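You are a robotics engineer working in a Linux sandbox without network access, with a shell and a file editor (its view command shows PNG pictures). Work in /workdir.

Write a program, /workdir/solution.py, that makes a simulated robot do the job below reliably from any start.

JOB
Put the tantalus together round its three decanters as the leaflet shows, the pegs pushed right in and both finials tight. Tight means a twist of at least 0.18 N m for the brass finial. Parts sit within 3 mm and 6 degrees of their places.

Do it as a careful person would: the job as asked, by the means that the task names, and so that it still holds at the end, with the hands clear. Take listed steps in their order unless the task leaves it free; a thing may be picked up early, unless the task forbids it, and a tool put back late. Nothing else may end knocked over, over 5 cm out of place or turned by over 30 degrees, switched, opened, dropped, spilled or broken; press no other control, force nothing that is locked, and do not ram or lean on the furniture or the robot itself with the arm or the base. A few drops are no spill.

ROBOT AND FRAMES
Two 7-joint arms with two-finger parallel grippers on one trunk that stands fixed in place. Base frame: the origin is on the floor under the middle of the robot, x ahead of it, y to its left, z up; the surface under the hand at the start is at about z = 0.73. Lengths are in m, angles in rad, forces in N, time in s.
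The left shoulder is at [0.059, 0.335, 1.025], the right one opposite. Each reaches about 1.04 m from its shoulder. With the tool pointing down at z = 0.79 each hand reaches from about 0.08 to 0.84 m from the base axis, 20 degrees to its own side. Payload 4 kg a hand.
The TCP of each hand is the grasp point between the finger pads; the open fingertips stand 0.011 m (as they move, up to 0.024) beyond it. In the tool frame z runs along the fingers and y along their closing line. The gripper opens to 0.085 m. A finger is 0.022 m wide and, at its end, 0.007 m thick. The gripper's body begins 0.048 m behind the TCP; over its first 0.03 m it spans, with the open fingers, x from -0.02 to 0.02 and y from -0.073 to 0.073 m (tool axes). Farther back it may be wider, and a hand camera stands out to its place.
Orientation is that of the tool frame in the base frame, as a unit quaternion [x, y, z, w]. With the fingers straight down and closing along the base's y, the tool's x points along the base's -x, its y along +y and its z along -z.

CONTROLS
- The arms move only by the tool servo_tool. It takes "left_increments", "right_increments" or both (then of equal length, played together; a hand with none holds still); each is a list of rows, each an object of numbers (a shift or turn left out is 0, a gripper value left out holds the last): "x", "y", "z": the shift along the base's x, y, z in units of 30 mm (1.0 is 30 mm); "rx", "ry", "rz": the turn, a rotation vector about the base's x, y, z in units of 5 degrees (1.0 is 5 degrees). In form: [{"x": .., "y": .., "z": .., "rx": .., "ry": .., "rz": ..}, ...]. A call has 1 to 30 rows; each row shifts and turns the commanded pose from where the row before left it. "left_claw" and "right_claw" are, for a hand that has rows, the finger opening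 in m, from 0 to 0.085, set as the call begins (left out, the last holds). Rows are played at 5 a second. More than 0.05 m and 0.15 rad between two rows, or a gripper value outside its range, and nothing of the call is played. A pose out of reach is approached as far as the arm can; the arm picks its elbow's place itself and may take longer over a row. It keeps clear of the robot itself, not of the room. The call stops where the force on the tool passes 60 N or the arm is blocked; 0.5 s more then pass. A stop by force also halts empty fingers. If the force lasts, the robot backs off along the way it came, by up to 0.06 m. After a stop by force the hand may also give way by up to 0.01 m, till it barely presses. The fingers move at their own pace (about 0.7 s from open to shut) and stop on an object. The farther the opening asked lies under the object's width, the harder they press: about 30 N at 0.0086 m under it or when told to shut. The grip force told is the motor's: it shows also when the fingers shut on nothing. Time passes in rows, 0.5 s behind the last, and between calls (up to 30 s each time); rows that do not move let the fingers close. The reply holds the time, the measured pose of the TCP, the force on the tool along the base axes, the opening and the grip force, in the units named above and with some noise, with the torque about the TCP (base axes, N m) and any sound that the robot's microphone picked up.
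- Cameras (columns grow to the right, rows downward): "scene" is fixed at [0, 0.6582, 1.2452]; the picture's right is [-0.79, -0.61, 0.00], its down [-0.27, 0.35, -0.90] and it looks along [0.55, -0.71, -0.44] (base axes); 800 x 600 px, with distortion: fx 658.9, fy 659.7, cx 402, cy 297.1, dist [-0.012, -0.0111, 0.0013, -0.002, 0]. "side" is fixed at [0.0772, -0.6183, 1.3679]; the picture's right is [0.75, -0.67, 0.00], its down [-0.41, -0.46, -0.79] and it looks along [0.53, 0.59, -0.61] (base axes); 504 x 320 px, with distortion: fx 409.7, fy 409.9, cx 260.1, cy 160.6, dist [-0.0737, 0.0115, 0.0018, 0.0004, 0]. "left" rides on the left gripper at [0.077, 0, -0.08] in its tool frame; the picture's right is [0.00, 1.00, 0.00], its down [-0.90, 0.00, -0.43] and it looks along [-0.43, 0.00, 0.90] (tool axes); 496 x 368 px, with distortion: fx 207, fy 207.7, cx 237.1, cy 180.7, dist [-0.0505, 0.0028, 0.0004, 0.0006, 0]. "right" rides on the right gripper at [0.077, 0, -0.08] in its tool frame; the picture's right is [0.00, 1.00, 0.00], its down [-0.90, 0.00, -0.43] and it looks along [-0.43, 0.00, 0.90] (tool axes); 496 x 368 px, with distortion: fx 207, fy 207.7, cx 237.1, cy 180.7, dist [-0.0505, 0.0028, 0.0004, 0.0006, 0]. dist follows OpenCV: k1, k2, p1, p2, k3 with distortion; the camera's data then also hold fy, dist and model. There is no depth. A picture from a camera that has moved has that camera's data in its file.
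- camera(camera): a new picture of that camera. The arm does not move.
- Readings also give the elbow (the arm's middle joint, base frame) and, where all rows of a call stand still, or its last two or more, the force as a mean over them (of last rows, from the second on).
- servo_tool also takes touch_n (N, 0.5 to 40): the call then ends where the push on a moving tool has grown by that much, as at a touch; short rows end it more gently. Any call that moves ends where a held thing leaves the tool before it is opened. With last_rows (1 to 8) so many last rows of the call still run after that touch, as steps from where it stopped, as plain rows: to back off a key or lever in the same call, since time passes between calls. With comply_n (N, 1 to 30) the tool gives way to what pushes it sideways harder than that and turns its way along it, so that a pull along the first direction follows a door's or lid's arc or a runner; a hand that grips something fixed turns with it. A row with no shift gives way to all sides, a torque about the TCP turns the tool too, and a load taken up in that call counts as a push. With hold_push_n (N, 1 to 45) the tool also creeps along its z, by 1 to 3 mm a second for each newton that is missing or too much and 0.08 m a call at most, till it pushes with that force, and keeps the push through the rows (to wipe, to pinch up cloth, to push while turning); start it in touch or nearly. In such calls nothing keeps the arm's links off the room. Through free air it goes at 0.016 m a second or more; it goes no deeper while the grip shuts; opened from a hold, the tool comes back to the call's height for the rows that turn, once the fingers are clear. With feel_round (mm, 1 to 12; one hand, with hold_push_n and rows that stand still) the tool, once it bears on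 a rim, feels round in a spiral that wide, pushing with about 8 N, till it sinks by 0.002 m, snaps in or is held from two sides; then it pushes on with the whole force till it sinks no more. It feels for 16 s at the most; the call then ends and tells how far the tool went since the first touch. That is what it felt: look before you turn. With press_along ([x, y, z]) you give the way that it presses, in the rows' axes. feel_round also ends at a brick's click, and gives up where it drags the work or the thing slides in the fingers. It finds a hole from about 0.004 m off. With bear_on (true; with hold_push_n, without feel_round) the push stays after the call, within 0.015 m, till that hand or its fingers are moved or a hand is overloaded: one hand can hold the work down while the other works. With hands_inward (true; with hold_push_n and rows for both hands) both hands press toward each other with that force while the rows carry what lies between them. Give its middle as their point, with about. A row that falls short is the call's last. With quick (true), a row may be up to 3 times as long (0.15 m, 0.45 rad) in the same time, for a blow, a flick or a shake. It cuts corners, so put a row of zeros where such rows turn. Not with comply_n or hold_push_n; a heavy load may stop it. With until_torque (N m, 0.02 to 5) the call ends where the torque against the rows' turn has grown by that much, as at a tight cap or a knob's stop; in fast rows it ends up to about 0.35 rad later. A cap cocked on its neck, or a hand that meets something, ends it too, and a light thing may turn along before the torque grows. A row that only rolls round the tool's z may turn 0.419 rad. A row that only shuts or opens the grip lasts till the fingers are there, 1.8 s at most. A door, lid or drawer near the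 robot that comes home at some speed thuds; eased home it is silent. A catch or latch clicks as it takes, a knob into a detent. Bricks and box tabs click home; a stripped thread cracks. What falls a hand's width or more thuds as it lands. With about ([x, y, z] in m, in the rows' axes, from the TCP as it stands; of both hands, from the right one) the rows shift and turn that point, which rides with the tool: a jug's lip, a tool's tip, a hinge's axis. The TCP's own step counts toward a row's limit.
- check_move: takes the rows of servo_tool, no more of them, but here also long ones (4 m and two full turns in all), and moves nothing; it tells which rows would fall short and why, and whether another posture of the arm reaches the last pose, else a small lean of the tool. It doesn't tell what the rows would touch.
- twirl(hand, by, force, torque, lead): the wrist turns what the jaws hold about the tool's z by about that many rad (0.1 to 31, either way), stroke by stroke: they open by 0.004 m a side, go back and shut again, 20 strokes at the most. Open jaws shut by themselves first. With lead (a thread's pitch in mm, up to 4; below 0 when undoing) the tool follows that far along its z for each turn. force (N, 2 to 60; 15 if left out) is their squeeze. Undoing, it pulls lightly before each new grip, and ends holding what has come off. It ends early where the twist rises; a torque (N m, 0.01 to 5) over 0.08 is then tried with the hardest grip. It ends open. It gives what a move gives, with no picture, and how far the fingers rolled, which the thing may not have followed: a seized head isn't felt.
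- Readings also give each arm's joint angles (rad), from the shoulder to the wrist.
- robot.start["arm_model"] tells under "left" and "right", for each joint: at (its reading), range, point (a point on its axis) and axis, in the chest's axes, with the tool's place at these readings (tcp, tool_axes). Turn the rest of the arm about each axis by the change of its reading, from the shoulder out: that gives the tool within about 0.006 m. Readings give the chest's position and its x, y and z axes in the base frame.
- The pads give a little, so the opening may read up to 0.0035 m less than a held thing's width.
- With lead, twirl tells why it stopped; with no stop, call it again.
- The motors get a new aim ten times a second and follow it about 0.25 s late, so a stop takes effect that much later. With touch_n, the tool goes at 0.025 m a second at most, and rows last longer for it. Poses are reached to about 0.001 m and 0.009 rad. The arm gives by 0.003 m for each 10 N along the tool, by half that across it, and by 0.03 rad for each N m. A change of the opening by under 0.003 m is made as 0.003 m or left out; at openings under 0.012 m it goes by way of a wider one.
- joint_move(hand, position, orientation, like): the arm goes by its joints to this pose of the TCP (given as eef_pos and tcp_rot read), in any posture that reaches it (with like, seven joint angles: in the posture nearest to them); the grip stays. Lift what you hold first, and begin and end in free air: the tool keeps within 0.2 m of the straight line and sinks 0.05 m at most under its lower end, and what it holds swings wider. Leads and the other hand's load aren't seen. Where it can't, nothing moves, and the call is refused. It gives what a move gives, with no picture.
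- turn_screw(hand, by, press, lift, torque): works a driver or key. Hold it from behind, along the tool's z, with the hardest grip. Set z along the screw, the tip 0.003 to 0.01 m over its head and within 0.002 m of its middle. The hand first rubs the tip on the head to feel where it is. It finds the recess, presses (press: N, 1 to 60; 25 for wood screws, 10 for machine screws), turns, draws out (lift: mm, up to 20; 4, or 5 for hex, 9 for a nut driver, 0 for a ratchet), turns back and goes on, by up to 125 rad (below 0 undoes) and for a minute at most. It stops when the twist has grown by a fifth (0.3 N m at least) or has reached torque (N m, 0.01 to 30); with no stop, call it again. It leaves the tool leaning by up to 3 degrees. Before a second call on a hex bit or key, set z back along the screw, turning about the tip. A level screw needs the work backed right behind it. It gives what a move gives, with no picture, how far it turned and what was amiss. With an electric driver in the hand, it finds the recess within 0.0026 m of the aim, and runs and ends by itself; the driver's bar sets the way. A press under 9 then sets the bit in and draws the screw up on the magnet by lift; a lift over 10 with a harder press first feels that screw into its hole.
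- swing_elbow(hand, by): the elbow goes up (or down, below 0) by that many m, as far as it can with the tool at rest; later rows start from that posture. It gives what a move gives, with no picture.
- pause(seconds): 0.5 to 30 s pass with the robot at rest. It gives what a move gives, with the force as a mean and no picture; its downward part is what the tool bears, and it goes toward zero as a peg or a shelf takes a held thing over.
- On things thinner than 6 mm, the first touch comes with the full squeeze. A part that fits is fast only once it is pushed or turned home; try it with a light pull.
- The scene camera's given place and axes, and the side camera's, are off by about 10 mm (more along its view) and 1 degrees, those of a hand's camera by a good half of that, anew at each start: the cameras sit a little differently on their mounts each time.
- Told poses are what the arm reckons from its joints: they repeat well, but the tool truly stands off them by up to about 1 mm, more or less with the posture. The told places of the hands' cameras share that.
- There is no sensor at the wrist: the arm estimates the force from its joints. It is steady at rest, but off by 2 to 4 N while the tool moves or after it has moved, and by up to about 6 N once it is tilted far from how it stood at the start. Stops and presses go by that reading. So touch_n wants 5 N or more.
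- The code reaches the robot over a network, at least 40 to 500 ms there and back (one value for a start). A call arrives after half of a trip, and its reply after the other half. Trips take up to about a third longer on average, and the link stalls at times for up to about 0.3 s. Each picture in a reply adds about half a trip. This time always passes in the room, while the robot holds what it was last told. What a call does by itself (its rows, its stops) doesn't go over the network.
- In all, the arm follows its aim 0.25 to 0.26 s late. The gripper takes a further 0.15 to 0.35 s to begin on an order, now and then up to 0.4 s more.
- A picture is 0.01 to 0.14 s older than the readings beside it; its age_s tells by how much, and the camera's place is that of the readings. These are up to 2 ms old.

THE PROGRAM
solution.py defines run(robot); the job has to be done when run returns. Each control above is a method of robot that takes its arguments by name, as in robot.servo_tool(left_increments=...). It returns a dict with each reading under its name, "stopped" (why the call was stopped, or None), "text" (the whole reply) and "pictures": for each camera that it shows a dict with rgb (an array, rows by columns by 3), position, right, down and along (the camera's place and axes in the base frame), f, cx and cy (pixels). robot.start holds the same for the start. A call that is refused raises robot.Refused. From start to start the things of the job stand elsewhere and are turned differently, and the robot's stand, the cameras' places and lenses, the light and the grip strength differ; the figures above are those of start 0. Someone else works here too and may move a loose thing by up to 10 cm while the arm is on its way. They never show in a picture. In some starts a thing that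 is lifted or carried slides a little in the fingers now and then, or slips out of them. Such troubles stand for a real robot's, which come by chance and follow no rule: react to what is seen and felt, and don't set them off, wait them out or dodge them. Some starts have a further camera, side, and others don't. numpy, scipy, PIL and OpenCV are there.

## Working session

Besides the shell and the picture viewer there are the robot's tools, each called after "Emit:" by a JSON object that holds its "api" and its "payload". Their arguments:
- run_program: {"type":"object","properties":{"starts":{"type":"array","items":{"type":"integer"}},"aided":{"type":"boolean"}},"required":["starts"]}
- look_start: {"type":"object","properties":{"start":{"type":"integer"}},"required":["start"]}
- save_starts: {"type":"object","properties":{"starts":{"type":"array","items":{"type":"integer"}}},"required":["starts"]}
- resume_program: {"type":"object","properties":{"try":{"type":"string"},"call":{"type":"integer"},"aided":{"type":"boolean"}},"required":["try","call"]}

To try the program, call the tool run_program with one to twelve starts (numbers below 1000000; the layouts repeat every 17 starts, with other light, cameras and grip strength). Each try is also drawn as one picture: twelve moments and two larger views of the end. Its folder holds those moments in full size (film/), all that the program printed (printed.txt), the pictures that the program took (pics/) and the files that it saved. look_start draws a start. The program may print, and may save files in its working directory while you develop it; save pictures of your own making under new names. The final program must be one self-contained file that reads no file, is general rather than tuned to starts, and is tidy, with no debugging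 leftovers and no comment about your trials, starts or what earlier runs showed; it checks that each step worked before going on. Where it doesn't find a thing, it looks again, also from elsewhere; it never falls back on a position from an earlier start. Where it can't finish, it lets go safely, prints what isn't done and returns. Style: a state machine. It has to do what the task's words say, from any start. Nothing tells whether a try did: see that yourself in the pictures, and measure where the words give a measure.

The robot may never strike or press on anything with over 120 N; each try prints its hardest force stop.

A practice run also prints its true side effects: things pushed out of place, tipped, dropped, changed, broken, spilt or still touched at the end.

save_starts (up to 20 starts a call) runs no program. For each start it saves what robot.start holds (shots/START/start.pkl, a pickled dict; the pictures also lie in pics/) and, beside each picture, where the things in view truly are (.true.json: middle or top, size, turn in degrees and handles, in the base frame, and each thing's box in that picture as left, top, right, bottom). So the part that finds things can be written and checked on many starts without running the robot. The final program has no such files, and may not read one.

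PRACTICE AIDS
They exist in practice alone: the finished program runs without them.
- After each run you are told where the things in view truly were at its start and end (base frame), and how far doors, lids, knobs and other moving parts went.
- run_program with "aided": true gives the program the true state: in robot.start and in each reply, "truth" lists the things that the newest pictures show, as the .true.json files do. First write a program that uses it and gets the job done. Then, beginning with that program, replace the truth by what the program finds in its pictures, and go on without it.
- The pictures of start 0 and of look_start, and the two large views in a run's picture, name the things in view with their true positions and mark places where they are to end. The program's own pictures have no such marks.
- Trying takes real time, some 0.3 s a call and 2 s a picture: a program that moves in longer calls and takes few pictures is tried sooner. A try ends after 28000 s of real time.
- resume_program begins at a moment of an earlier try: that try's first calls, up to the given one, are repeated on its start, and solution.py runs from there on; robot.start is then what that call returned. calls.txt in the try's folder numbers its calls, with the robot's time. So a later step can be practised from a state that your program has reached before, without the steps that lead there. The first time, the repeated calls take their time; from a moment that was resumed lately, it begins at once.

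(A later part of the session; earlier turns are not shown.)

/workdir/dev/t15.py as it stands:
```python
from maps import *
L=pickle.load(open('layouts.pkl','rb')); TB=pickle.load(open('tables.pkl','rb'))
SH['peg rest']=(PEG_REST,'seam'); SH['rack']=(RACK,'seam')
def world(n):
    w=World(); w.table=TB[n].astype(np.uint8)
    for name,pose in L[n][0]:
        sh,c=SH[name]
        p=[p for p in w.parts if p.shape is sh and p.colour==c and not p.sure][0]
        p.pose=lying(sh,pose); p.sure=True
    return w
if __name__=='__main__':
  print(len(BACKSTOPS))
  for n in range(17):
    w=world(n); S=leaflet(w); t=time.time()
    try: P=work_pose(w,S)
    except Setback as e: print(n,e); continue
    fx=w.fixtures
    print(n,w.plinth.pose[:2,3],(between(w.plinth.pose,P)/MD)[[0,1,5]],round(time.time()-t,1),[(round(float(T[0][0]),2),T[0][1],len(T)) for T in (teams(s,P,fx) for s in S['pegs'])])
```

```bash
cd /workdir && cat src/h_job.py; cat dev/ctx.sh; cat dev/hook.py
```

```text
# ---------------------------------------------------------------- the job

TWIST, THREAD_PITCH = 0.25, 1.0
MOST_SETBACKS, MOST_ROUNDS = 7, 30


class Job(Worker):
    """The state machine: each state does one piece of work and names the state that follows."""

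    def __init__(self, robot):
        super().__init__(robot)
        self.steps = leaflet(self.world)
        self.rounds, self.setbacks = Counter(), Counter()

    def run(self):
        state = "survey"
        while state != "end":
            self.rounds[state] += 1
            try:
                state = getattr(self, state)()
            except Setback as setback:
                print(f"{state}: {setback}")
                self.setbacks[state] += 1
                state = "recover" if self.setbacks[state] <= MOST_SETBACKS else "give_up"
            if self.rounds[state] > MOST_ROUNDS:
                state = "give_up"

    # ---- states

    def survey(self):
        """Look over the table, first from high up and then closer, and find what is not known."""
        world, first = self.world, self.rounds["survey"] == 1
        views = [view for arm in self.arms.values() for view in self.look_over(arm, self.rounds["survey"] - 1)]
        volume = Volume(views)
        world.table |= volume.bare_table()
        mounts = [arm.mount for arm in self.arms.values()] if world.plinth.pose is None else []
        self.find_plinth(views, volume, mounts)
        self.verify(views)
        lost = [part for part in world.parts if not part.sure]
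        world.search([part for part in lost if part.shape in (LEAFLET, BAR, POST, DECANTER)], views, volume)
        if first or any(not part.sure for part in lost):
            for hand in HANDS[::-1]:
                views += self.look_round(world.plinth.centre - 0.04 * X, 0.13, [hand])
            world.put(world.plinth, world.refit(world.plinth, world.plinth.pose, views, 6, mounts=mounts)[0])
            self.verify(views)
            world.search([part for part in world.parts if not part.sure], views, Volume(views))
        for part in lost:
            if part.sure and part in world.pieces and not (first and self.lies_as_usual(part)):
                world.reorient(part, self.look_round(part.centre, 0.08) or views)
        world.table |= cv2.dilate(footprints(world.around(*world.fixtures)), np.ones((11, 11)))
        if missing := [part.name for part in world.pieces if not part.sure]:
            raise Setback("not found: " + ", ".join(missing))
        return "make_room" if all(part.sure for part in world.fixtures) or self.rounds["survey"] > 2 else "survey"

    def make_room(self):
        """Take the bar from behind the plinth, where the work will shut it off."""
        world = self.world
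        if not self.open_slots("pegs"):
            self.keep_free = []
            return "posts"
        self.keep_free = [Part("room to work", WORK_ROOM, pose=work_pose(world, self.steps))]
        if gaps(BAR.spheres(), world.bar.pose, self.keep_free) > 0:
            return "posts"
        self.bring(world.bar)
        return "make_room"

    def posts(self):
        return "posts" if self.stand_in_place("posts") else "move_plinth"

    def move_plinth(self):
        """Slide the plinth to where nothing fixed is before the peg holes."""
        world, plinth = self.world, self.world.plinth
        goal = work_pose(world, self.steps) if self.open_slots("pegs") else plinth.pose
        if stride(between(plinth.pose, goal)) < MM:
            return "pegs"
        self.keep_free[0].pose = goal
        if self.clear_away(PLINTH.spheres(), np.array([plinth.pose, *straight(plinth.pose, goal, 6)])[1:]):
            return "move_plinth"
        arm, tool = self.approach(plinth.pose @ WEB_GRIPS, WEB + SLACK, [plinth])
        if not arm:
            raise Setback("the hands don't get at the plinth")
        hold, arm.way_back = inv(plinth.pose) @ tool, arm.pose
        self.spot(plinth, [self.see(arm)])
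        if stride(between(tool, plinth.pose @ hold)) > 10 * MM:
            raise Setback("the plinth has been moved")
        self.settle(arm, backed(plinth.pose @ hold))
        self.creep(arm, plinth.pose @ hold, "plinth")
        self.set_claw(arm, 0)
        try:
            self.slide(arm, goal @ hold, 4 * MM, touch_n=15)
        finally:
            world.put(plinth, at_rest(PLINTH, arm.pose @ inv(hold)))
        self.let_go(arm)
        self.spot(plinth, [self.see(arm)])
        return "move_plinth"

    def pegs(self):
        """Push a peg right in, with the other hand behind the plinth."""
        world, plinth = self.world, self.world.plinth
        for slot in self.open_slots("pegs")[:1]:
            options = teams(slot, plinth.pose, world.around(plinth, slot.part))
            if not options:
                return self.clear_lane(slot)
            pushers = {pusher for _, pusher, _ in options}
            if slot.part:
                arm, _ = self.approach((slot.part.pose @ PUSHER)[None], 40 * MM, [slot.part], pushers)
                if not arm:
                    raise Setback("the hands don't get at the peg")
            else:
                arm = self.fetch(slot, pushers)
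            if arm:
                self.locate(slot, [self.see(arm)])
                stay, options = self.other(arm), teams(slot, plinth.pose, world.around(plinth, slot.part, arm.load))
                self.back_up(stay, [tool for _, pusher, tool in options if pusher == arm.hand])
                if arm.load:
                    self.feed(arm, stay, slot)
                slot.done = self.drive_home(arm, stay, slot)
                self.slide(stay, shift(10 * MM * plinth.pose[:3, 1]) @ stay.pose)
                self.withdraw(stay)
                if not slot.done:
                    raise Setback("the peg is not right in")
            return "pegs"
        self.keep_free = []
        return "decanters"

    def decanters(self):
        return "decanters" if self.stand_in_place("decanters") else "stoppers"

    def stoppers(self):
        """Push a stopper into its decanter: in the fingers and then, if need be, with their tips."""
        for slot in self.open_slots("stoppers")[:1]:
            if slot.part:
                self.press_on_top(slot)
            elif arm := self.fetch(slot):
                self.insert(arm, slot)
                self.let_go(arm)
                self.inspect(slot, arm)
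            return "stoppers"
        return "bar"

    def bar(self):
        return "bar" if self.stand_in_place("bar") else "finials"

    def finials(self):
        """Start a finial on its stud, or twirl one that is started until it is tight."""
        for slot in self.open_slots("finials")[:1]:
            if slot.part:
                self.tighten(slot)
            elif arm := self.fetch(slot):
                self.insert(arm, slot)
                arm.load, arm.way_back = None, backed(arm.pose)
                self.call("twirl", hand=arm.hand, by=4.0, torque=TWIST, lead=THREAD_PITCH)
                self.withdraw(arm)
            return "finials"
        return "check"

    def check(self):
        """Look the whole over; what stands out of its place gets another push or turn."""
        world = self.world
        views = self.look_round(world.plinth.centre + 0.1 * Z, 0.2)
        for step in ("pegs", "finials") if self.rounds["check"] == 1 else ():
            for slot in self.steps[step]:
                near = world.best_views(slot.part, slot.part.pose, views)
                slot.done = len(near) < 2 or not 3 * MM < self.measure(slot, near) < np.inf
        return "make_room" if any(map(self.open_slots, self.steps)) else "finish"

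    def recover(self):
        """Get both hands free and empty, so that the work can go on from what is there."""
        arms = sorted(self.arms.values(), key=lambda arm: arm.load is not None)
        for arm in arms:
            if arm.load and arm.load.slot:
                arm.load, arm.way_back = None, backed(arm.pose)
            if not arm.load and 4 * MM < arm.width:
                self.set_claw(arm, arm.width + 6 * MM)
        inside = {arm: straight(arm.pose, arm.way_back, 12) for arm in arms if arm.way_back is not None}
        for arm in inside:
            arm.way_back = None
        if inside:
            self.play(inside)
        for arm in arms:
            if arm.load:
                self.put_anywhere(arm)
            self.park(arm)
        return "make_room" if all(part.sure for part in (self.world.plinth, *self.world.pieces)) else "survey"

    def give_up(self):
        """Let go safely, as far as that can be done, and tell what is left."""
        try:
            self.recover()
        except Setback as setback:
            print(f"giving up: {setback}")
            for arm in self.arms.values():
                self.set_down_here(arm)
        left = [f"{len(slots)} of the {step}" for step in self.steps if (slots := self.open_slots(step))]
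        print("Not done: " + ", ".join(left) if left else "All parts are in, but could not be checked.")
        return "end"

    def finish(self):
        for arm in self.arms.values():
            self.park(arm)
        print("The tantalus is together.")
        return "end"

    # ---- pieces of work

    def open_slots(self, step):
        """The slots of a step that are still to do: the begun ones, then those with the nearest parts."""
        def farness(slot):
            return min((part.centre[0] for part in slot.parts if part.sure), default=0) - bool(slot.part)

        return sorted((slot for slot in self.steps[step] if not slot.done), key=farness)

    def find_plinth(self, views, volume, mounts):
        """Find the plinth; the first time, that also shows how the cameras sit on the hands."""
        world, plinth = self.world, self.world.plinth
        poses = volume.candidates(plinth, PLINTH.rests[0], FLOOR.reshape(-1, 3), 1)
        for pose in ([] if mounts else [plinth.pose]) + poses:
            pose, quality = world.refit(plinth, PLINTH.like(pose, turn(-Z * np.pi / 2)), views, 12, mounts=mounts)
            if quality > 0.55:
                return world.put(plinth, pose)
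        for mount in mounts:
            mount[:] = UPRIGHT
        raise Setback("the plinth is not found")

    def verify(self, views):
        """Bring the places of the loose parts up to date; those that are gone become unsure."""
        for part in self.world.loose():
            near = self.world.best_views(part, part.pose, views)
            if len(near) > 1:
                part.pose, quality = self.world.refit(part, part.pose, near, 6)
                part.sure = quality > FOUND

    @staticmethod
    def lies_as_usual(part):
        return part.shape is PEG or abs(part.pose[2, :3] - part.shape.rests[0][2, :3])[2] < 0.1

    def fetch(self, slot, hands=HANDS):
        """Do the next move toward filling a slot; gives the arm if it holds the part before it."""
        home = slot.place(self.world.plinth.pose)
        part = min((part for part in slot.parts if not part.slot),
                   key=lambda part: (part.snags, norm(part.centre - home[:3, 3])))
        stop_short = home[:3, 2] * min(slot.short, 0)
        return self.bring(part, Goal(shift(stop_short) @ home, slot.way_out(home) - stop_short, hands))

    def stand_in_place(self, step):
        """Work on the next part of a step that only has to be set in; tells whether there is one."""
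        for slot in self.open_slots(step)[:1]:
            if arm := self.fetch(slot):
                self.insert(arm, slot)
                part, slot.out = arm.load, 0
                self.let_go(arm)
                slot.done = self.inspect(slot, arm) < 4 * MM
                if not slot.done:
                    part.slot = None
                    raise Setback(f"the {part.name} does not sit right")
                part.pose[2, 3] -= slot.out
            return True
        return False

    def clear_lane(self, slot):
        """Move a loose part that keeps the hands from a peg hole, or else the plinth."""
        world, pose = self.world, self.world.plinth.pose
        options = teams(slot, pose, world.around(world.plinth, slot.part, *world.loose()))
        if not options:
            return "move_plinth"
        home, backstop = pose @ slot.pose, shift(10 * MM * pose[:3, 1]) @ options[0][2]
        lane = shift(np.outer((0, 0.5, 1), slot.way_out(home))) @ home @ PUSHER
        if not (self.clear_away(ROUND_A_PEG, lane) or self.clear_away(
                SHUT, np.array([options[0][2], backstop, backed(backstop, HOVER / 2), backed(backstop)]))):
            raise Setback("the way to the peg hole can't be cleared")
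        return "pegs"

    def press_on_top(self, slot):
        """Press a stopper down with the shut fingertips, until these feel it to be home."""
        part, home = slot.part, slot.place(self.world.plinth.pose)
        top = apply(home, Z * (STOPPER.high[2] + tip_reach(0)))[0]
        arm, tool = self.approach(shift(top + Z * (slot.out + 6 * MM)) @ STOPPER.spins @ DOWN, 0, [part])
        if not arm:
            raise Setback(f"the hands don't get at the {part.name}")
        arm.way_back = arm.pose
        self.slide(arm, tool, 5 * MM, touch_n=7)
        for limit in (22, 34, 48):
            _, stalled = self.push(arm, -Z, arm.pose[2, 3] - top[2] + 6 * MM, limit)
            slot.out = arm.pose[2, 3] - top[2]
            if slot.out < 1.5 * MM:
                break
        self.withdraw(arm)
        if not stalled:
            part.sure, part.slot = False, None
            raise Setback(f"the {part.name} is not in its place")
        part.pose, slot.done = shift(Z * slot.out) @ home, slot.out < 3 * MM
        if not slot.done:
            raise Setback(f"the {part.name} does not go right down")

    def tighten(self, slot):
        """Grip a finial afresh over its stud and twirl it until the twist is reached."""
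        part, grip = slot.part, min(HOLDS[FINIAL], key=lambda hold: hold.cost)
        arm, tool = self.approach(shift(part.pose[:3, 3]) @ FINIAL.spins @ grip.pose, grip.width + SLACK, [part])
        if not arm:
            raise Setback("the hands don't get at the finial")
        if self.inspect(slot, arm) > slot.depth - 2 * MM:
            part.slot = None
            raise Setback("the finial is not on its stud")
        tool[:3, 3] = part.pose[:3, 3] + grip.pose[:3, 3]
        arm.way_back = backed(tool)
        self.settle(arm, arm.way_back)
        self.creep(arm, tool, part.name)
        self.settle(arm, tool)
        for _ in range(5):
            stopped = self.call("twirl", hand=arm.hand, by=12.0, torque=TWIST, lead=THREAD_PITCH)["stopped"]
            if stopped:
                break
        slot.out = max(0, slot.out + arm.pose[2, 3] - tool[2, 3])
        self.let_go(arm)
        slot.done = self.inspect(slot, arm) < 2 * MM and "torque asked" in (stopped or "")
        if not slot.done:
            raise Setback("the finial is not tight")

    def set_down_here(self, arm):
        """As a last resort, lower the load onto whatever is under it and leave it there."""
        try:
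            if arm.load:
                self.lower(arm, shift(Z * -headroom(arm.spheres(), arm.pose)) @ arm.pose)
                self.let_go(arm)
        except Setback as setback:
            print(f"giving up: {setback}")


def run(robot):
    Job(robot).run()
#!/bin/bash
# ctx.sh run pattern before after [maxmatches]
grep -v "^      [a-z]" /workdir/runs/$1/log.txt | grep -m ${5:-1} -B $3 -A $4 -- "$2" | sed 's/  */ /g; s/\[ /[/g; s/ \]/]/g' | cut -c1-${W:-165}
import pickle, time, traceback, os, resource
np.set_printoptions(suppress=True, precision=1, linewidth=250, legacy='1.25')
_MD = np.repeat((MM, DEG), 3)
_NAMES = {'plinth': 'tantalus plinth', 'post': 'end post', 'bar': 'locking bar', 'peg': 'brass peg', 'finial': 'brass finial', 'leaflet': 'tantalus leaflet'}
class _Robot:
    def __init__(s, robot):
        s.r = robot; s.start = robot.start; s.Refused = robot.Refused; s.n = 0; s.t = robot.start.get('time', 0); s.truth = []; s.last = None
        s.f = open('log.txt', 'w', buffering=1); s.depth = 0
    def log(s, *a): print(f'{s.n:4d} {s.t:6.0f} ' + ' ' * s.depth, *a, file=s.f)
    def __getattr__(s, name):
        def call(**k):
            s.n += 1
            try: r = getattr(s.r, name)(**k)
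            except s.Refused as e: s.log('REFUSED', name, e); raise
            if 'time' in r: s.t = r['time']
            if name == 'camera': s.truth = r.get('truth') or []
            elif name == 'check_move':
                for key in r:
                    if 'fall short' in key: s.log('  short:', key, str(r[key])[:230])
            else:
                s.last = r
                if r.get('stopped') and 'as much as' not in r['stopped']: s.log('STOPPED', r['stopped'][:150])
                for key in r:
                    if 'sound' in key or 'hear' in key: s.log('SOUND', r[key])
                if name == 'joint_move': s.log('JOINT_MOVE', r[k['hand'] + '_joint angles'])
                if name == 'twirl': s.log('twirl', k['by'], r.get('fingers rolled'), r.get('strokes'), 'z', r[k['hand'] + '_eef_pos'], 'M', r[k['hand'] + '_moment'], 'F', r[k['hand'] + '_force'], 'w', r[k['hand'] + '_width'])
            return r
        return call
def _err(R, part, pose):
    c = apply(pose, part.shape.middle * (1, 1, 29 / 27.75) if part.shape is BAR else part.shape.middle)[0]
    L = [t for t in R.truth if t['name'] == _NAMES.get(part.name, part.name)]
    if not L: return ''
    t = min(L, key=lambda t: norm(c - t['centre']))
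    return f"err {(c - t['centre']) / MM} tilt {np.arccos(np.clip(pose[2, 2], -1, 1)) / DEG:.0f}/{t.get('tilt', 0)}" + (f" yaw {np.arctan2(pose[1, 0], pose[0, 0]) / DEG:.1f}/{t['yaw']}" if not part.shape.round and pose[2, 2] > 0.9 else '')
def _st(arm): return str((arm.state / _MD).round().astype(int))
def _traced(name, show=lambda *a, **k: '', after=None):
    f = getattr(Job, name)
    def g(self, *a, **k):
        R = self.robot; R.log(name.upper() if name in _STATES else name, show(self, *a, **k)); R.depth += 1
        try:
            r = f(self, *a, **k)
            if after: R.log('->', after(self, r, *a, **k))
            return r
        except Setback as e:
            if name in _STATES: R.log('SETBACK', e)
            raise
        finally: R.depth -= 1
    setattr(Job, name, g)
_STATES = 'survey make_room posts move_plinth pegs decanters stoppers bar finials check recover give_up finish'.split()
for _n in _STATES: _traced(_n, lambda s: f'cpu {time.process_time():.0f}', (lambda s, r: '\n' + '\n'.join(f'      {p.name} {p.sure} ' + (f'{p.centre / MM} ' + _err(s.robot.everything(), p, p.pose) if p.pose is not None else '') for p in s.world.parts)) if _n == 'survey' else None)
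_traced('take', lambda s, arm, part, leg: f"{part.name} {arm.hand} {(to_states(arm.hand, leg.take) / _MD).round()} -> {(to_states(arm.hand, leg.leave) / _MD).round()} {'stop' if leg.stop is not None else ''}", lambda s, r, arm, *a: f'w {arm.width / MM:.1f} F {arm.force}')
_traced('put_down'); _traced('put_anywhere'); _traced('insert'); _traced('feed'); _traced('back_up', after=lambda s, r, stay, *a: f'{_st(stay)} F {stay.force}'); _traced('drive_home'); _traced('tighten'); _traced('press_on_top'); _traced('line_up')
_traced('measure', after=lambda s, r, *a: f'out {r / MM:.1f}')
_traced('lower', lambda s, arm, goal: f'F {arm.force}', lambda s, r, arm, goal: f'{between(goal, arm.pose) / _MD} F {arm.force}')
_traced('push', lambda s, arm, ahead, distance, limit, stay=None: f'{distance / MM:.1f} lim {limit}', lambda s, r, *a: f'gone {r[0] / MM:.1f} {r[1]}')
_traced('look_round', after=lambda s, r, *a: f'{len(r)} views')
_play = Job.play
def _logged_play(self, paths, claw=None, still=2, **o):
    start = {arm: arm.pose for arm in paths}
    r = _play(self, paths, claw, still, **o)
    if still == 3 and any(paths.values()): self.robot.log('   ', ' | '.join(f'{arm.hand[0]} {between(start[arm], arm.pose)[:3] / MM} F {arm.force}' for arm in paths))
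    return r
Job.play = _logged_play
_follow = Job.follow
def _logged_follow(self, arm, path, claw=None):
    t = self.robot.t; _follow(self, arm, path, claw)
    tw = wound(posture(arm.hand, arm.pose)[3], arm.twist)
    self.robot.log(f'go {arm.hand[0]} {_st(arm)} n{len(path)} {self.robot.t - t:.0f}s twist {arm.twist / DEG:.0f}/{tw / DEG:.0f} bend {posture(arm.hand, arm.pose)[2]:.2f} q {self.robot.last[arm.hand + "_joint angles"]}' + (f' OFF {(arm.state - path[-1]) / _MD}' if stride(arm.state - path[-1]) > 4 * MM else ''))
Job.follow = _logged_follow
_look = Job.look
def _logged_look(self, arm):
    v = _look(self, arm); R = self.robot; v.meta = (R.n, arm.hand, v.told, v.tool, arm.width); v.truth = R.truth
    for t in R.truth:
        R.all = [u for u in R.all if u['name'] != t['name'] or norm(np.subtract(u['centre'], t['centre'])) > 0.01] + [t]
    return v
Job.look = _logged_look
def _everything(R):
    class E: truth = R.all
    return E
_Robot.everything = _everything; _Robot.all = []
def _record(kind, part, prior, pose, quality, views, world, extra=None):
    J = _JOB[0]
    pickle.dump(dict(n=J.robot.n, kind=kind, part=world.parts.index(part), prior=prior, pose=pose, quality=quality, views=[v.meta for v in views], mounts={h: a.mount.copy() for h, a in J.arms.items()}, lights=dict(J.lights), world=[(p.pose, p.sure) for p in world.parts], extra=extra, truth=views[-1].truth if views else None), _FITS); _FITS.flush()
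_follow_up = World.follow_up
def _logged_follow_up(self, part, views, near=LEVEL, far=LEVEL):
    pose, q = _follow_up(self, part, views, near, far); R = _JOB[0].robot
    held = [a for a in _JOB[0].arms.values() if a.load is part]
    _record('follow', part, part.pose, pose, q, views, self, (near, far))
    R.log(f"fit {part.name}{' held' if held else ''} q {q:.2f} x{len(views)} d {between(part.pose @ shift(part.shape.middle), pose @ shift(part.shape.middle)) / _MD}", _err(R, part, pose))
    return pose, q
World.follow_up = _logged_follow_up
_find_upright = World.find_upright
def _logged_find_upright(self, part, prior, views):
    pose, q = _find_upright(self, part, prior, views); R = _JOB[0].robot
    _record('upright', part, prior, pose, q, views, self, (None, None))
    R.log(f"host {part.name} q {q and round(float(q), 2)} x{len(views)} d {between(prior, pose) / _MD}", _err(R, part, pose))
    return pose, q
World.find_upright = _logged_find_upright
_JOB = []
def run(robot):
    global _FITS
    _FITS = open('fits.pkl', 'wb')
    job = Job(_Robot(robot)); _JOB.append(job)
    try: job.run()
    except Exception:
        job.robot.log(traceback.format_exc()); print(traceback.format_exc()[-600:])
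    print(f'time {job.robot.t:.0f} calls {job.robot.n} cpu {time.process_time():.0f} mem {resource.getrusage(0).ru_maxrss // 1024}')
```

```bash
cd /workdir && for s in 0 1 3 7 8 12; do echo "== $s"; cat runs/020_start$s/printed.txt | cut -c1-150; done; dev/ctx.sh 020_start0 "no clear path" 25 12
```

```text
== 0
posts: the post slipped out of the fingers
posts: the post is not where it was
pegs: stopped in row 6 (left hand): the arm was blocked; the commanded pose is now the measured one
pegs: the finial is not where it was
decanters: the plinth is not where it was
decanters: the blue decanter slipped out of the fingers
stoppers: the red stopper slipped out of the fingers
stoppers: there is no clear path for the right hand
finials: the finial is not tight
finials: the finial is not tight
finials: the finial is not tight
The tantalus is together.
time 2930 calls 1830 cpu 107 mem 245
== 1
pegs: the peg has been moved
pegs: the hands don't get at the peg
pegs: the hands don't get at the peg
pegs: the hands don't get at the peg
pegs: the hands don't get at the peg
pegs: the hands don't get at the peg
pegs: the hands don't get at the peg
pegs: the hands don't get at the peg
Not done: 1 of the pegs, 3 of the decanters, 3 of the stoppers, 1 of the bar, 2 of the finials
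time 728 calls 482 cpu 44 mem 236
== 3
posts: the post does not go in
pegs: the left hand met something on its way to the peg
pegs: stopped in row 4 (left hand): the force on the tool passed its limit at 61 N (the readings are from after the stop); the commanded pose is now t
recover: there is no place to put the peg down
recover: there is no place to put the peg down
recover: there is no place to put the peg down
recover: there is no place to put the peg down
recover: there is no place to put the peg down
recover: there is no place to put the peg down
recover: there is no place to put the peg down
recover: there is no place to put the peg down
giving up: there is no place to put the peg down
Not done: 2 of the pegs, 3 of the decanters, 3 of the stoppers, 1 of the bar, 2 of the finials
time 1247 calls 963 cpu 73 mem 239
== 7
posts: the post slipped out of the fingers
pegs: stopped in row 6 (left hand): the arm was blocked; the commanded pose is now the measured one
decanters: the red decanter slipped out of the fingers
bar: the post is not where it was
bar: the bar slipped out of the fingers
survey: stopped in row 20 (left hand): the arm was blocked (forearm on something outside); the commanded pose is now the measured one
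bar: the hands don't get at the bar
bar: the hands don't get at the bar
bar: the hands don't get at the bar
bar: the hands don't get at the bar
bar: the hands don't get at the bar
bar: the hands don't get at the bar
Not done: 1 of the bar, 2 of the finials
time 1816 calls 1112 cpu 69 mem 237
== 8
pegs: the peg has been moved
decanters: the plinth is not where it was
decanters: the plinth is not where it was
bar: the post is not where it was
bar: the post is not where it was
bar: the post is not where it was
bar: the post is not where it was
bar: the post is not where it was
bar: the post is not where it was
bar: the post is not where it was
bar: the post is not where it was
Not done: 1 of the bar, 2 of the finials
time 2506 calls 1718 cpu 95 mem 247
== 12
stoppers: the red decanter is not where it was
stoppers: the red decanter is not where it was
finials: the finial slipped out of the fingers
finials: the finial has been moved
finials: the finial has been moved
finials: the finial slipped out of the fingers
finials: the hands don't get at the finial
finials: the hands don't get at the finial
finials: the hands don't get at the finial
finials: the hands don't get at the finial
Not done: 1 of the finials
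time 2394 calls 1434 cpu 88 mem 241
1395 1950 l [0.1 -0.3 -2.3] F [0.3 -0.1 0.7]
1396 1951 l [-0.6 -0.1 -1.6] F [1. 1.1 2.2]
1397 1953 l [0. 0. -0.1] F [0.4 1.3 5.6]
1398 1955 l [0.7 -0.3 0.] F [-1. 0.9 9.9]
1399 1957 l [-0.5 0.1 -0.1] F [0.2 -0.3 11.6]
1400 1958 l [-0.1 0.1 0.] F [-0.4 -0.3 14.1]
1401 1960 l [0.2 0.1 -0.1] F [-2. 0.7 18.6]
1402 1962 l [0.1 -0.2 -0.1] F [-2.7 -0.1 20.9]
1403 1964 l [-0.1 0. 0.] F [-3.4 -1.5 24.8]
1404 1966 l [0.1 0.1 0.] F [0.2 -0.4 21.9]
1405 1967 l [-0.1 0. 0.] F [0.1 -0.9 19.4]
1406 1969 l [0. 0.3 0.1] F [0.8 -1.5 15.7]
1407 1971 l [-0.1 0.2 0.] F [1.2 -2.3 13.]
1408 1973 l [0. -0.2 0.] F [1.5 -0.8 9.4]
1409 1974 l [-0.7 0.7 0.1] F [0.8 1.1 6.8]
1410 1976 l [0.7 -0.4 -0.2] F [-1.1 0.5 3.9]
1410 1976 -> gone 6.5 True
1411 1978 STOPPERS cpu 97
1413 1982 go l [299 420 1050 0 0 70] n2 4s twist 82/69 bend 1.34 q [1.157, -0.435, 1.049, 1.974, 0.384, 1.414, 1.703]
1414 1982 take blue stopper right [639. -298. 778. 0. -15. 285.] -> [566. -71. 915. -0. -15. 285.] 
1416 1986 go r [635 -284 831 0 -15 285] n2 4s twist 232/253 bend 1.03 q [2.8, -1.143, 1.955, 1.381, 1.278, 1.471, 0.908]
1417 1986 fit blue stopper q 0.70 x1 d [0.3 0.6 0. 0. 0. 0.] err [0.1 0.4 0.] tilt 0/0
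1423 1994 fit blue stopper q 0.74 x1 d [0.2 -0.4 0. 0. 0. 0.] err [0.3 -0. 0.] tilt 0/0
1428 2002 -> w 29.5 F [0.9 1.1 -1.7]
1429 2002 short: right hand would fall short row 23, 24, 25, 26, 27, 28, 29 (row 23: joint 1 at its end (1 is at the shoulder); short by 0.008 m and 0.0 rad; another
1429 2002 SETBACK there is no clear path for the right hand
1429 2002 RECOVER cpu 98
1429 2002 put_anywhere 
1431 2004 go r [550 -298 808 0 -15 285] n2 2s twist 219/243 bend 0.83 q [2.679, -1.098, 1.927, 1.738, 1.302, 1.377, 0.684]
1431 2004 put_down 
1432 2004 fit blue stopper held q 0.57 x1 d [0. -0. 0. -0. -0. 0.] err [-0.5 0.2 0.2] tilt 0/0
1433 2006 lower F [1.1 1.3 -0.8]
1436 2011 -> [-0.1 0.2 0.2 0. -0.4 -0.] F [0.6 0.3 -0.7]
1439 2015 fit blue stopper q 0.68 x1 d [-0.6 0.2 0. 0. 0. 0.] err [0.5 0.5 0.] tilt 0/0
1441 2018 go r [300 -419 1050 0 0 290] n2 3s twist 244/291 bend 1.34 q [1.637, -0.857, 0.92, 1.972, 0.658, 1.742, 1.115]
1441 2018 MAKE_ROOM cpu 99
1441 2018 POSTS cpu 99
1441 2018 MOVE_PLINTH cpu 99
```

```bash
cd /workdir && W=200 dev/ctx.sh 020_start1 "has been moved" 22 40
```

```text
 414 600 measure 
 414 600 fit plinth q 0.93 x1 d [-4.7 1.4 0. 0. 0. -0.1] err [0. -0.2 -0.1] tilt 0/0 yaw -86.4/-86.0
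 414 600 fit peg q 0.94 x1 d [0.1 -0.5 0.1 -0. 0. 0.] err [-0.4 -1.2 0.6] tilt 90/90
 414 600 -> out -0.1
 416 603 PEGS cpu 34
 418 610 go r [300 -421 1050 0 0 290] n3 6s twist 309/292 bend 1.33 q [-0.101, -0.122, 0.237, 1.958, 0.024, 1.3, 2.25]
 419 610 take green stopper left [463. -195. 778. 0. 0. 120.] -> [640. 165. 778. 0. 0. 120.] stop
 421 614 go l [463 -195 833 0 0 120] n2 5s twist 165/176 bend 1.27 q [1.023, 1.042, 0.305, 0.857, -0.276, 1.272, 0.265]
 422 614 fit green stopper q 0.82 x1 d [0.5 -0.2 0. 0. 0. -0.] err [0.2 0.6 0.] tilt 0/0
 424 618 fit green stopper q 0.72 x1 d [0. 0.1 0. 0. 0. 0.] err [0.2 0.7 0.] tilt 0/0
 430 627 -> w 29.7 F [-1.5 0.1 -2.2]
 432 633 go l [640 166 808 0 0 120] n4 6s twist 126/144 bend 1.04 q [0.417, 0.925, 0.29, 1.208, -0.262, 1.045, 0.942]
 432 633 put_down 
 433 633 fit green stopper held q 0.79 x1 d [-0. 0. 0. -0. -0. -0.] err [0.1 1. 0.3] tilt 0/0
 433 633 lower F [-1.5 0.6 -0.8]
 436 638 -> [0.1 0.5 -0.1 -0.4 0.2 0.] F [-2.1 1.3 -0.5]
 439 642 fit green stopper q 0.76 x1 d [-0.9 0.6 0. 0. 0. 0.] err [-0.8 1. 0.] tilt 0/0
 439 642 PEGS cpu 36
 440 642 take peg left [486. -87. 760. -0. -20. -0.] -> [548. -219. 764. -0. -20. 4.] 
 442 647 go l [467 -87 812 0 -20 0] n3 6s twist 76/83 bend 0.68 q [0.93, 0.768, -0.012, 1.597, 0.501, 0.62, 1.822]
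 443 647 fit peg q 0.95 x1 d [1.6 -0.6 -0. 0. 0. -0.1] err [1.8 -0.3 0.3] tilt 90/90
 449 656 fit peg q 0.86 x1 d [0.8 0.5 0. -0. 0. 1.7] err [2.5 0.1 0.3] tilt 90/90
 449 656 SETBACK the peg has been moved
 449 656 RECOVER cpu 36
 453 665 go l [299 421 1050 0 0 70] n2 4s twist 53/67 bend 1.34 q [0.171, -0.14, 0.473, 1.962, 0.061, 1.307, 2.21]
 453 665 MAKE_ROOM cpu 36
 453 665 POSTS cpu 37
 453 665 MOVE_PLINTH cpu 37
 455 672 go r [628 -123 831 0 0 184] n3 7s twist 172/156 bend 1.09 q [0.468, 0.895, 0.251, 1.18, -0.22, 1.093, -0.141]
 456 672 fit plinth q 0.90 x1 d [0.2 0.5 0. 0. 0. -0.1] err [0.2 0.2 -0.1] tilt 0/0 yaw -86.6/-86.0
 466 689 fit plinth q 0.85 x1 d [0.9 0.7 0. 0. 0. -0.1] err [-0.1 -0.5 -0.1] tilt 0/0 yaw -86.6/-87.0
 466 689 MOVE_PLINTH cpu 38
 466 689 PEGS cpu 38
 466 689 SETBACK the hands don't get at the peg
 466 689 RECOVER cpu 38
 470 699 go r [299 -420 1050 0 0 290] n3 6s twist 309/292 bend 1.34 q [-0.115, -0.12, 0.222, 1.955, 0.023, 1.307, 2.246]
 470 699 MAKE_ROOM cpu 39
 470 699 POSTS cpu 39
 470 699 MOVE_PLINTH cpu 39
 470 699 PEGS cpu 40
 470 699 SETBACK the hands don't get at the peg
 470 699 RECOVER cpu 40
 472 704 MAKE_ROOM cpu 40
 472 704 POSTS cpu 40
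 472 704 MOVE_PLINTH cpu 40
 472 704 PEGS cpu 41
 472 704 SETBACK the hands don't get at the peg
 472 704 RECOVER cpu 41
 474 708 MAKE_ROOM cpu 41
 474 708 POSTS cpu 41
 474 708 MOVE_PLINTH cpu 41
 474 708 PEGS cpu 42
 474 708 SETBACK the hands don't get at the peg
 474 708 RECOVER cpu 42
 476 713 MAKE_ROOM cpu 42
 476 713 POSTS cpu 42
 476 713 MOVE_PLINTH cpu 42
 476 713 PEGS cpu 43
 476 713 SETBACK the hands don't get at the peg
 476 713 RECOVER cpu 43
 478 718 MAKE_ROOM cpu 43
 478 718 POSTS cpu 43
 478 718 MOVE_PLINTH cpu 43
```

```bash
cd /workdir && cat dev/t23.py dev/t17.py dev/rv.py; sed -n 1,200p dev/mock.py
```

```text
from t17 import *
from rv import records
R=records('019_start0'); mock.T0=time.time(); m=Mock(0,True)
r=R[-1]
for p,(pose,sure) in zip(m.world.parts,r['world']): p.pose,p.sure=pose,True
w=m.world
for step in ('posts','pegs','decanters','stoppers'):
    for slot in m.steps[step]:
        part=min(slot.parts,key=lambda p:norm(p.centre-(w.plinth.pose@slot.pose)[:3,3])); part.slot=slot; slot.done=True
w.bar.pose=shift((0.521,-0.206,TABLE))@turn(Z*float(sys.argv[1])*DEG)@BAR.rests[1]
print(w.bar.pose.round(3),len(HOLDS[BAR])); show(m)
for k in range(6):
    try:
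        if m.bar()!='bar': break
    except Setback as e: print(e)
from mock import *
import mock
def show(m,f='/workdir/view/a.png',extra=()):
    w=m.world; im=drawmap(w.around()+[Part('k',WORK_ROOM,'paper',k.pose) for k in m.keep_free],extra=extra)
    for u in px(FLOOR[::2,::2][w.table[::2,::2]>0]).astype(int):
        if 0<=u[0]<im.shape[1] and 0<=u[1]<im.shape[0] and im[u[1],u[0]].min()>200: im[u[1],u[0]]=(120,230,120)
    cv2.imwrite(f,cv2.resize(im,None,fx=1.2,fy=1.2))
def why(hand,T,sp,obs,ways=()):
    B=np.array([T,backed(T),*(shift(v)@T for v in ways)])
    return (to_states(hand,T)/MD).round(),np.array(posture(hand,T)),leeway(hand,to_states(hand,B)).round(2),{p.name:float(gaps(sp,B,[p]).min().round(3)) for p in obs if gaps(sp,B,[p]).min()<0.01},headroom(sp,T).round(4)
if __name__=='__main__':
  mock.T0=time.time(); m=Mock(15,True)
  m.make_room(); m.make_room(); m.posts(); show(m)
  w=m.world
  slot=m.open_slots('posts')[0]; home=slot.place(w.plinth.pose); part=[p for p in w.posts if not p.slot][0]
  for h,o in enumerate(HOLDS[POST][:10]):
    for k,s in enumerate(POST.spins):
        T=home@s@o.pose
        if T[0,2]>0: print(h,k,*why('right',T,hand_spheres(o.width+SLACK),w.around(part),[LIFT]))
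from util import *
def records(run):
    d=glob.glob(f'/workdir/runs/{run}')[0]; R=[]
    with open(d+'/fits.pkl','rb') as f:
        while True:
            try: r=pickle.load(f); r['dir']=d; R.append(r)
            except EOFError: return R
@functools.cache
def picfiles(d):
    calls=[int(l.split()[0]) for l in open(d+'/calls.txt') if l.split()[-1]=='camera']
    F=sorted((f for f in glob.glob(d+'/pics/*.png') if not os.path.basename(f).startswith('000')),key=lambda f:int(os.path.basename(f).split('_')[0]))
    return dict(zip(calls,F))
def view(r,meta):
    n,hand,told,tool,width=meta
    f=picfiles(r['dir'])[n]; p=json.load(open(f[:-4]+'.json')); p['rgb']=cv2.imread(f)[...,::-1]
    v=View(p,r['mounts'][hand],tool,width); v.told=told; v.sort_colours(r['lights'][hand]); v.n=n; return v
def restore(r):
    w=World()
    for p,(pose,sure) in zip(w.parts,r['world']): p.pose,p.sure=pose,sure
    return w,w.parts[r['part']],[view(r,m) for m in r['views']]
def shot(r,sc=3,half=70,names=None,full=False,k=-1,gam=0.6):
    w,p,V=restore(r); p.pose=r['pose']; v=V[k]; im=canvas(v,sc,gam)
    for q in [p]+[q for q in w.around(p) if names and any(n in q.name for n in names)]:
        t=Trace(v,q.shape,q.pose,w.around(q),3)
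        if len(t.local):
            o,wt=t.match(1.0); ok=(wt>0.2)&(abs(o)<0.9); dots(im,t.pixels[ok],sc,(0,255,0)); dots(im,t.pixels[~ok],sc,(255,0,255))
    im=im if full else crop(im,v,p.centre,half,sc).copy()
    cv2.putText(im,f"{r['n']} {p.name} {r['quality'] or 0:.2f}",(4,14),0,0.5,(255,255,255)); return im
def find(R,n,name=''):
    W=World(); return [r for r in R if r['n']==n and name in W.parts[r['part']].name][0]
def tile(ims,cols):
    ims=list(ims); ims+=[0*ims[0]]*(-len(ims)%cols); cv2.imwrite('/workdir/view/a.png',np.vstack([np.hstack(ims[i:i+cols]) for i in range(0,len(ims),cols)]))
if __name__=='__main__':
    R=records(sys.argv[1]); half=int(sys.argv[2]); ims=[]
    for a in sys.argv[3:]:
        n,name,*more=a.split(':'); ims.append(shot(find(R,int(n),name),sc=2 if half==0 else max(1,round(200/half)),half=half,names=more,full=half==0))
    tile(ims,min(len(ims),2 if half==0 else 4))
from t15 import *
import traceback
class Refused(Exception): pass
class Fake:
    Refused=Refused
    def __init__(s,n):
        s.start=pickle.load(open(f'/workdir/shots/{n}/start.pkl','rb')); s.t=0; s.calls=0
        s.pose={h:toolof(s.start,h) for h in HANDS}; s.w={h:0.085 for h in HANDS}
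        s.tw={h:np.pi-OUTWARD[h]*s.start[h+'_joint angles'][6] for h in HANDS}; s.want=None; s.worst=1; s.f={h:np.zeros(3) for h in HANDS}
    def reply(s,stopped=None):
        r={'stopped':stopped,'time':s.t}
        for h in HANDS:
            r[h+'_eef_pos']=s.pose[h][:3,3]; r[h+'_tcp_rot']=Rotation.from_matrix(s.pose[h][:3,:3]).as_quat(); r[h+'_width']=s.w[h]
            r[h+'_joint angles']=[1]*6+[(np.pi-s.tw[h])*OUTWARD[h]]; r[h+'_force']=s.f[h]
        return r
    def servo_tool(s,**k):
        s.calls+=1; n=0
        for h in HANDS:
            rows=k.get(h+'_increments',[]); assert len(rows)<=30
            if h+'_increments' in k: assert rows
            t=0
            for row in rows:
                m=np.array([row.get(a,0) for a in ('x','y','z','rx','ry','rz')])*ROW_UNITS
                if norm(m[:3])>0.05 or norm(m[3:])>0.15: raise Refused(f'row {m}')
                s.pose[h]=moved(s.pose[h],m); s.tw[h]=wound(posture(h,s.pose[h])[3],s.tw[h])
                t+=max(0.2,norm(m[:3])/0.025 if 'touch_n' in k else 0)
                s.worst=min(s.worst,leeway(h,to_states(h,s.pose[h],s.tw[h])))
            n=max(n,t)
            if h+'_claw' in k: s.w[h]=k[h+'_claw'] or s.want or 0
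        s.t+=n+0.8
        return s.reply()
    def check_move(s,**k):
        for v in k.values(): assert len(v)<=30
        s.t+=0.3; return {}
    def twirl(s,hand,by,**k): s.t+=by*5; s.w[hand]=0.038; return s.reply('the twist at the wrist rose to the torque asked for' if by>5 else None)
class Mock(Job):
    def __init__(s,n,verbose):
        s.n=n; super().__init__(Fake(n)); s.world=world(n); s.steps=leaflet(s.world); s.v=verbose; s.legs=[]
    def survey(s):
        for p in s.world.parts: p.sure=True
        return 'make_room'
    def see(s,arm): s.robot.t+=0.5; return None
    def spot(s,part,views): pass
    def track(s,arm,view): pass
    def locate(s,slot,views): return slot.place(s.world.plinth.pose)
    def measure(s,slot,views):
        if slot.part.shape is FINIAL and getattr(s,'tight',0): slot.out=0
        slot.part.pose=s.locate(slot,views)@shift(Z*np.sign(slot.depth)*slot.out)
        return slot.out
    def tighten(s,slot): s.tight=1; super().tighten(slot); s.tight=0
    def check(s):
        s.look_round(s.world.plinth.centre+0.1*Z,0.2); return 'finish'
    def lower(s,arm,goal): s.slide(arm,goal,4*MM,touch_n=7)
    def push(s,arm,ahead,distance,limit,stay=None):
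        d=distance-(7*MM if limit>25 or limit==20 else 6*MM if limit==22 else 0)
        s.slide(arm,shift(ahead*d)@arm.pose); s.robot.t+=d/0.002; return d,limit>21
    def take(s,arm,part,leg):
        s.robot.want=leg.width
        s.legs.append(f"{part.name.split()[-1][:3]}{arm.hand[0].upper()}{'*' if leg.stop is not None else ''}")
        if s.v: print('  take',part.name,arm.hand,(to_states(arm.hand,leg.take)/MD).round(),'->',(to_states(arm.hand,leg.leave)/MD).round(),'stop' if leg.stop is not None else '',round(s.robot.t),round(time.time()-T0))
        try: super().take(arm,part,leg)
        finally: s.robot.want=None
    def move_plinth(s):
        s.robot.want=None; return super().move_plinth()
if __name__=='__main__':
    ns=[int(a) for a in sys.argv[1:] if a!='v']
    for n in ns:
        T0=time.time(); m=Mock(n,'v' in sys.argv)
        try: m.run()
        except Exception: traceback.print_exc(limit=-4)
        print(f'== {n}: sim {m.robot.t:.0f} s, calls {m.robot.calls}, cpu {time.time()-T0:.0f}, leeway {m.robot.worst:.2f}',' '.join(m.legs),dict(m.setbacks),flush=True)
```

```bash
cd /workdir && for s in 0 1 3 7 8 12; do echo "== $s"; grep -E "go [lr] \[ *(29[89]|30[01]) +-?4(19|20|21) " runs/020_start$s/log.txt | sed 's/  */ /g; s/\[ /[/g' | awk '{printf "%s %s ", $1, $4; f=0; for(i=1;i<=NF;i++){ if($i=="q") f=i}; printf "%s %s %s %s| ", $(f+1), $(f+2), $(f+3), $(f+7)} END {print ""}' | cut -c1-1800; done
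```

```text
== 0
2 r [-0.616, -0.112, -0.218, 2.327]| 22 l [-0.017, -0.126, 0.304, 2.224]| 56 r [-0.262, -0.113, 0.087, 2.267]| 70 l [0.693, -0.223, 0.859, 2.028]| 156 r [-1.318, -0.148, -0.806, 2.468]| 177 l [1.866, 0.194, 2.468, 2.564]| 238 r [-1.906, 0.384, -1.95, 1.782]| 254 r [-1.885, 0.412, -1.958, 1.745]| 273 l [1.723, -0.949, 0.857, 0.998]| 307 r [-1.693, 0.593, -2.016, 1.489]| 359 l [-0.611, -0.11, -0.213, 2.323]| 389 r [-1.888, 0.414, -1.969, 1.731]| 413 l [-0.257, -0.119, 0.096, 2.272]| 513 l [-0.229, -0.117, 0.12, 2.262]| 515 r [-1.913, 0.389, -1.962, 1.768]| 569 l [-0.627, -0.112, -0.232, 2.327]| 583 r [-0.932, -0.115, -0.499, 2.368]| 603 l [-0.051, -0.129, 0.278, 2.232]| 637 r [-0.513, -0.108, -0.131, 2.309]| 651 l [0.536, -0.185, 0.754, 2.096]| 695 r [-0.19, -0.117, 0.157, 2.262]| 775 l [0.274, -0.152, 0.548, 2.168]| 825 r [0.162, -0.141, 0.459, 2.196]| 935 l [0.579, -0.195, 0.784, 2.075]| 956 l [1.869, 0.197, 2.471, 2.562]| 995 r [0.981, -0.326, 1.016, 1.873]| 1014 l [1.726, -0.955, 0.855, 0.998]| 1034 r [1.241, -0.503, 1.056, 1.613]| 1188 l [0.942, -0.309, 0.995, 1.894]| 1202 r [1.257, -0.513, 1.054, 1.597]| 1273 r [1.721, -0.949, 0.859, 1.004]| 1287 l [1.878, 0.195, 2.471, 2.555]| 1343 r [1.623, -0.846, 0.927, 1.133]| 1413 l [1.157, -0.435, 1.049, 1.703]| 1441 r [1.637, -0.857, 0.92, 1.115]| 1579 r [1.723, -0.946, 0.857, 0.997]| 1637 l [-0.325, -0.117, 0.035, 2.283]| 1657 l [-0.422, -0.115, -0.049, 2.293]| 1677 l [-0.518, -0.106, -0.133, 2.313]| 1693 l [-0.595, -0.11, -0.204, 2.32]| 1816 r [1.714, -0.935, 0.867, 1.019]| 
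== 1
2 r [-1.087, -0.122, -0.621, 2.41]| 22 l [0.127, -0.138, 0.419, 2.192]| 56 r [-1.04, -0.122, -0.581, 2.398]| 262 r [0.005, -0.126, 0.325, 2.232]| 342 r [-0.133, -0.122, 0.202, 2.251]| 418 r [-0.101, -0.122, 0.237, 2.25]| 453 l [0.171, -0.14, 0.473, 2.21]| 470 r [-0.115, -0.12, 0.222, 2.246]| 
== 3
2 r [-0.686, -0.108, -0.284, 2.332]| 22 l [-0.065, -0.12, 0.262, 2.236]| 56 r [-0.393, -0.106, -0.033, 2.285]| 70 l [0.532, -0.185, 0.745, 2.087]| 85 r [-0.051, -0.12, 0.271, 2.231]| 106 l [1.396, -0.642, 1.016, 1.426]| 140 r [0.063, -0.136, 0.374, 2.217]| 173 l [0.838, -0.278, 0.932, 1.941]| 207 r [0.429, -0.175, 0.668, 2.126]| 221 l [1.307, -0.56, 1.044, 1.538]| 318 r [-1.391, 0.902, -2.194, 1.059]| 545 l [-0.148, -0.124, 0.185, 2.25]| 565 l [0.469, -0.182, 0.696, 2.107]| 599 r [-1.398, 0.894, -2.183, 1.075]| 804 l [-0.398, -0.106, -0.031, 2.281]| 958 r [-1.395, 0.897, -2.182, 1.075]| 
== 7
2 r [-0.976, -0.119, -0.531, 2.381]| 22 l [-0.365, -0.113, 0.005, 2.285]| 56 r [-0.735, -0.108, -0.326, 2.337]| 70 l [0.211, -0.147, 0.504, 2.19]| 194 r [-1.829, 0.469, -1.974, 1.663]| 215 l [1.021, -0.358, 1.025, 1.822]| 236 r [-0.529, -0.105, -0.154, 2.299]| 306 r [0.3, -0.154, 0.571, 2.166]| 321 r [0.127, -0.131, 0.435, 2.206]| 394 r [0.195, -0.141, 0.49, 2.19]| 510 l [0.529, -0.187, 0.744, 2.098]| 512 r [0.222, -0.145, 0.506, 2.183]| 551 r [0.201, -0.145, 0.485, 2.182]| 567 l [-0.012, -0.126, 0.307, 2.225]| 587 l [0.557, -0.187, 0.773, 2.096]| 607 r [0.757, -0.237, 0.906, 2.004]| 724 l [1.333, -0.585, 1.035, 1.51]| 990 r [0.077, -0.134, 0.389, 2.21]| 1052 r [0.403, -0.166, 0.653, 2.136]| 1073 l [1.566, -0.803, 0.955, 1.21]| 1094 r [1.299, -0.555, 1.037, 1.539]| 1100 l [1.55, -0.782, 0.963, 1.227]| 
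== 8
2 r [-0.703, -0.11, -0.302, 2.332]| 22 l [-0.065, -0.122, 0.267, 2.238]| 56 r [-0.634, -0.113, -0.232, 2.328]| 70 l [0.276, -0.155, 0.552, 2.166]| 75 r [-0.6, -0.108, -0.208, 2.321]| 86 l [0.977, -0.34, 1.004, 1.857]| 275 r [-1.178, -0.129, -0.703, 2.423]| 386 r [-0.579, -0.112, -0.192, 2.309]| 400 l [-0.857, -0.115, -0.426, 2.37]| 640 r [-0.728, -0.106, -0.318, 2.339]| 701 l [-1.031, -0.117, -0.578, 2.389]| 722 l [-0.279, -0.113, 0.077, 2.274]| 772 r [-0.848, -0.113, -0.421, 2.363]| 792 l [0.257, -0.157, 0.531, 2.166]| 841 r [-0.126, -0.119, 0.211, 2.253]| 871 l [0.616, -0.209, 0.812, 2.07]| 1159 r [-0.168, -0.117, 0.178, 2.257]| 1179 l [1.293, -0.553, 1.042, 1.545]| 1261 l [1.546, -0.78, 0.965, 1.234]| 1319 r [-0.599, -0.105, -0.206, 2.321]| 1338 l [1.724, -0.962, 0.848, 0.988]| 1400 r [-0.312, -0.117, 0.052, 2.286]| 1419 l [1.728, -0.953, 0.857, 1.002]| 1480 r [-0.424, -0.113, -0.054, 2.292]| 1501 l [1.637, -0.866, 0.911, 1.119]| 1562 r [-0.684, -0.112, -0.283, 2.332]| 1581 l [1.717, -0.946, 0.866, 1.009]| 1638 r [-0.497, -0.108, -0.12, 2.306]| 1718 r [-0.791, -0.115, -0.375, 2.349]| 
== 12
2 r [-1.621, -0.211, -1.012, 2.583]| 22 l [0.244, -0.141, 0.532, 2.182]| 56 r [-1.946, 0.368, -1.96, 1.81]| 89 l [1.173, -0.442, 1.052, 1.691]| 123 r [-1.742, 0.552, -2.002, 1.55]| 137 l [1.962, 0.178, 2.536, 2.527]| 262 r [-1.497, 0.796, -2.115, 1.216]| 315 l [0.284, -0.15, 0.553, 2.164]| 367 r [-1.719, 0.564, -2.0, 1.525]| 445 l [-0.112, -0.124, 0.223, 2.25]| 476 r [-1.058, -0.117, -0.597, 2.403]| 556 l [-0.307, -0.11, 0.051, 2.283]| 595 r [-1.92, 0.391, -1.962, 1.778]| 719 l [-0.456, -0.11, -0.079, 2.304]| 738 r [-1.888, 0.41, -1.963, 1.744]| 820 l [-0.639, -0.108, -0.237, 2.328]| 854 r [-1.936, 0.38, -1.958, 1.798]| 874 l [-0.098, -0.12, 0.232, 2.243]| 927 r [-1.105, -0.122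, -0.639, 2.414]| 947 l [0.494, -0.178, 0.728, 2.112]| 1117 r [-0.852, -0.106, -0.435, 2.351]| 1138 l [1.389, -0.628, 1.033, 1.44]| 1172 r [0.78, -0.262, 0.909, 1.983]| 1187 l [0.023, -0.129, 0.342, 2.225]| 1237 r [-0.044, -0.126, 0.284, 2.239]| 1245 r [0.059, -0.126, 0.372, 2.217]| 1268 r [0.192, -0.145, 0.48, 2.185]| 1288 l [0.614, -0.204, 0.815, 2.066]| 1322 r [0.803, -0.264, 0.934, 1.983]| 1340 l [0.223, -0.143, 0.506, 2.178]| 1353 r [0.668, -0.22, 0.845, 2.032]| 1430 r [0.197, -0.143, 0.487, 2.187]| 
```

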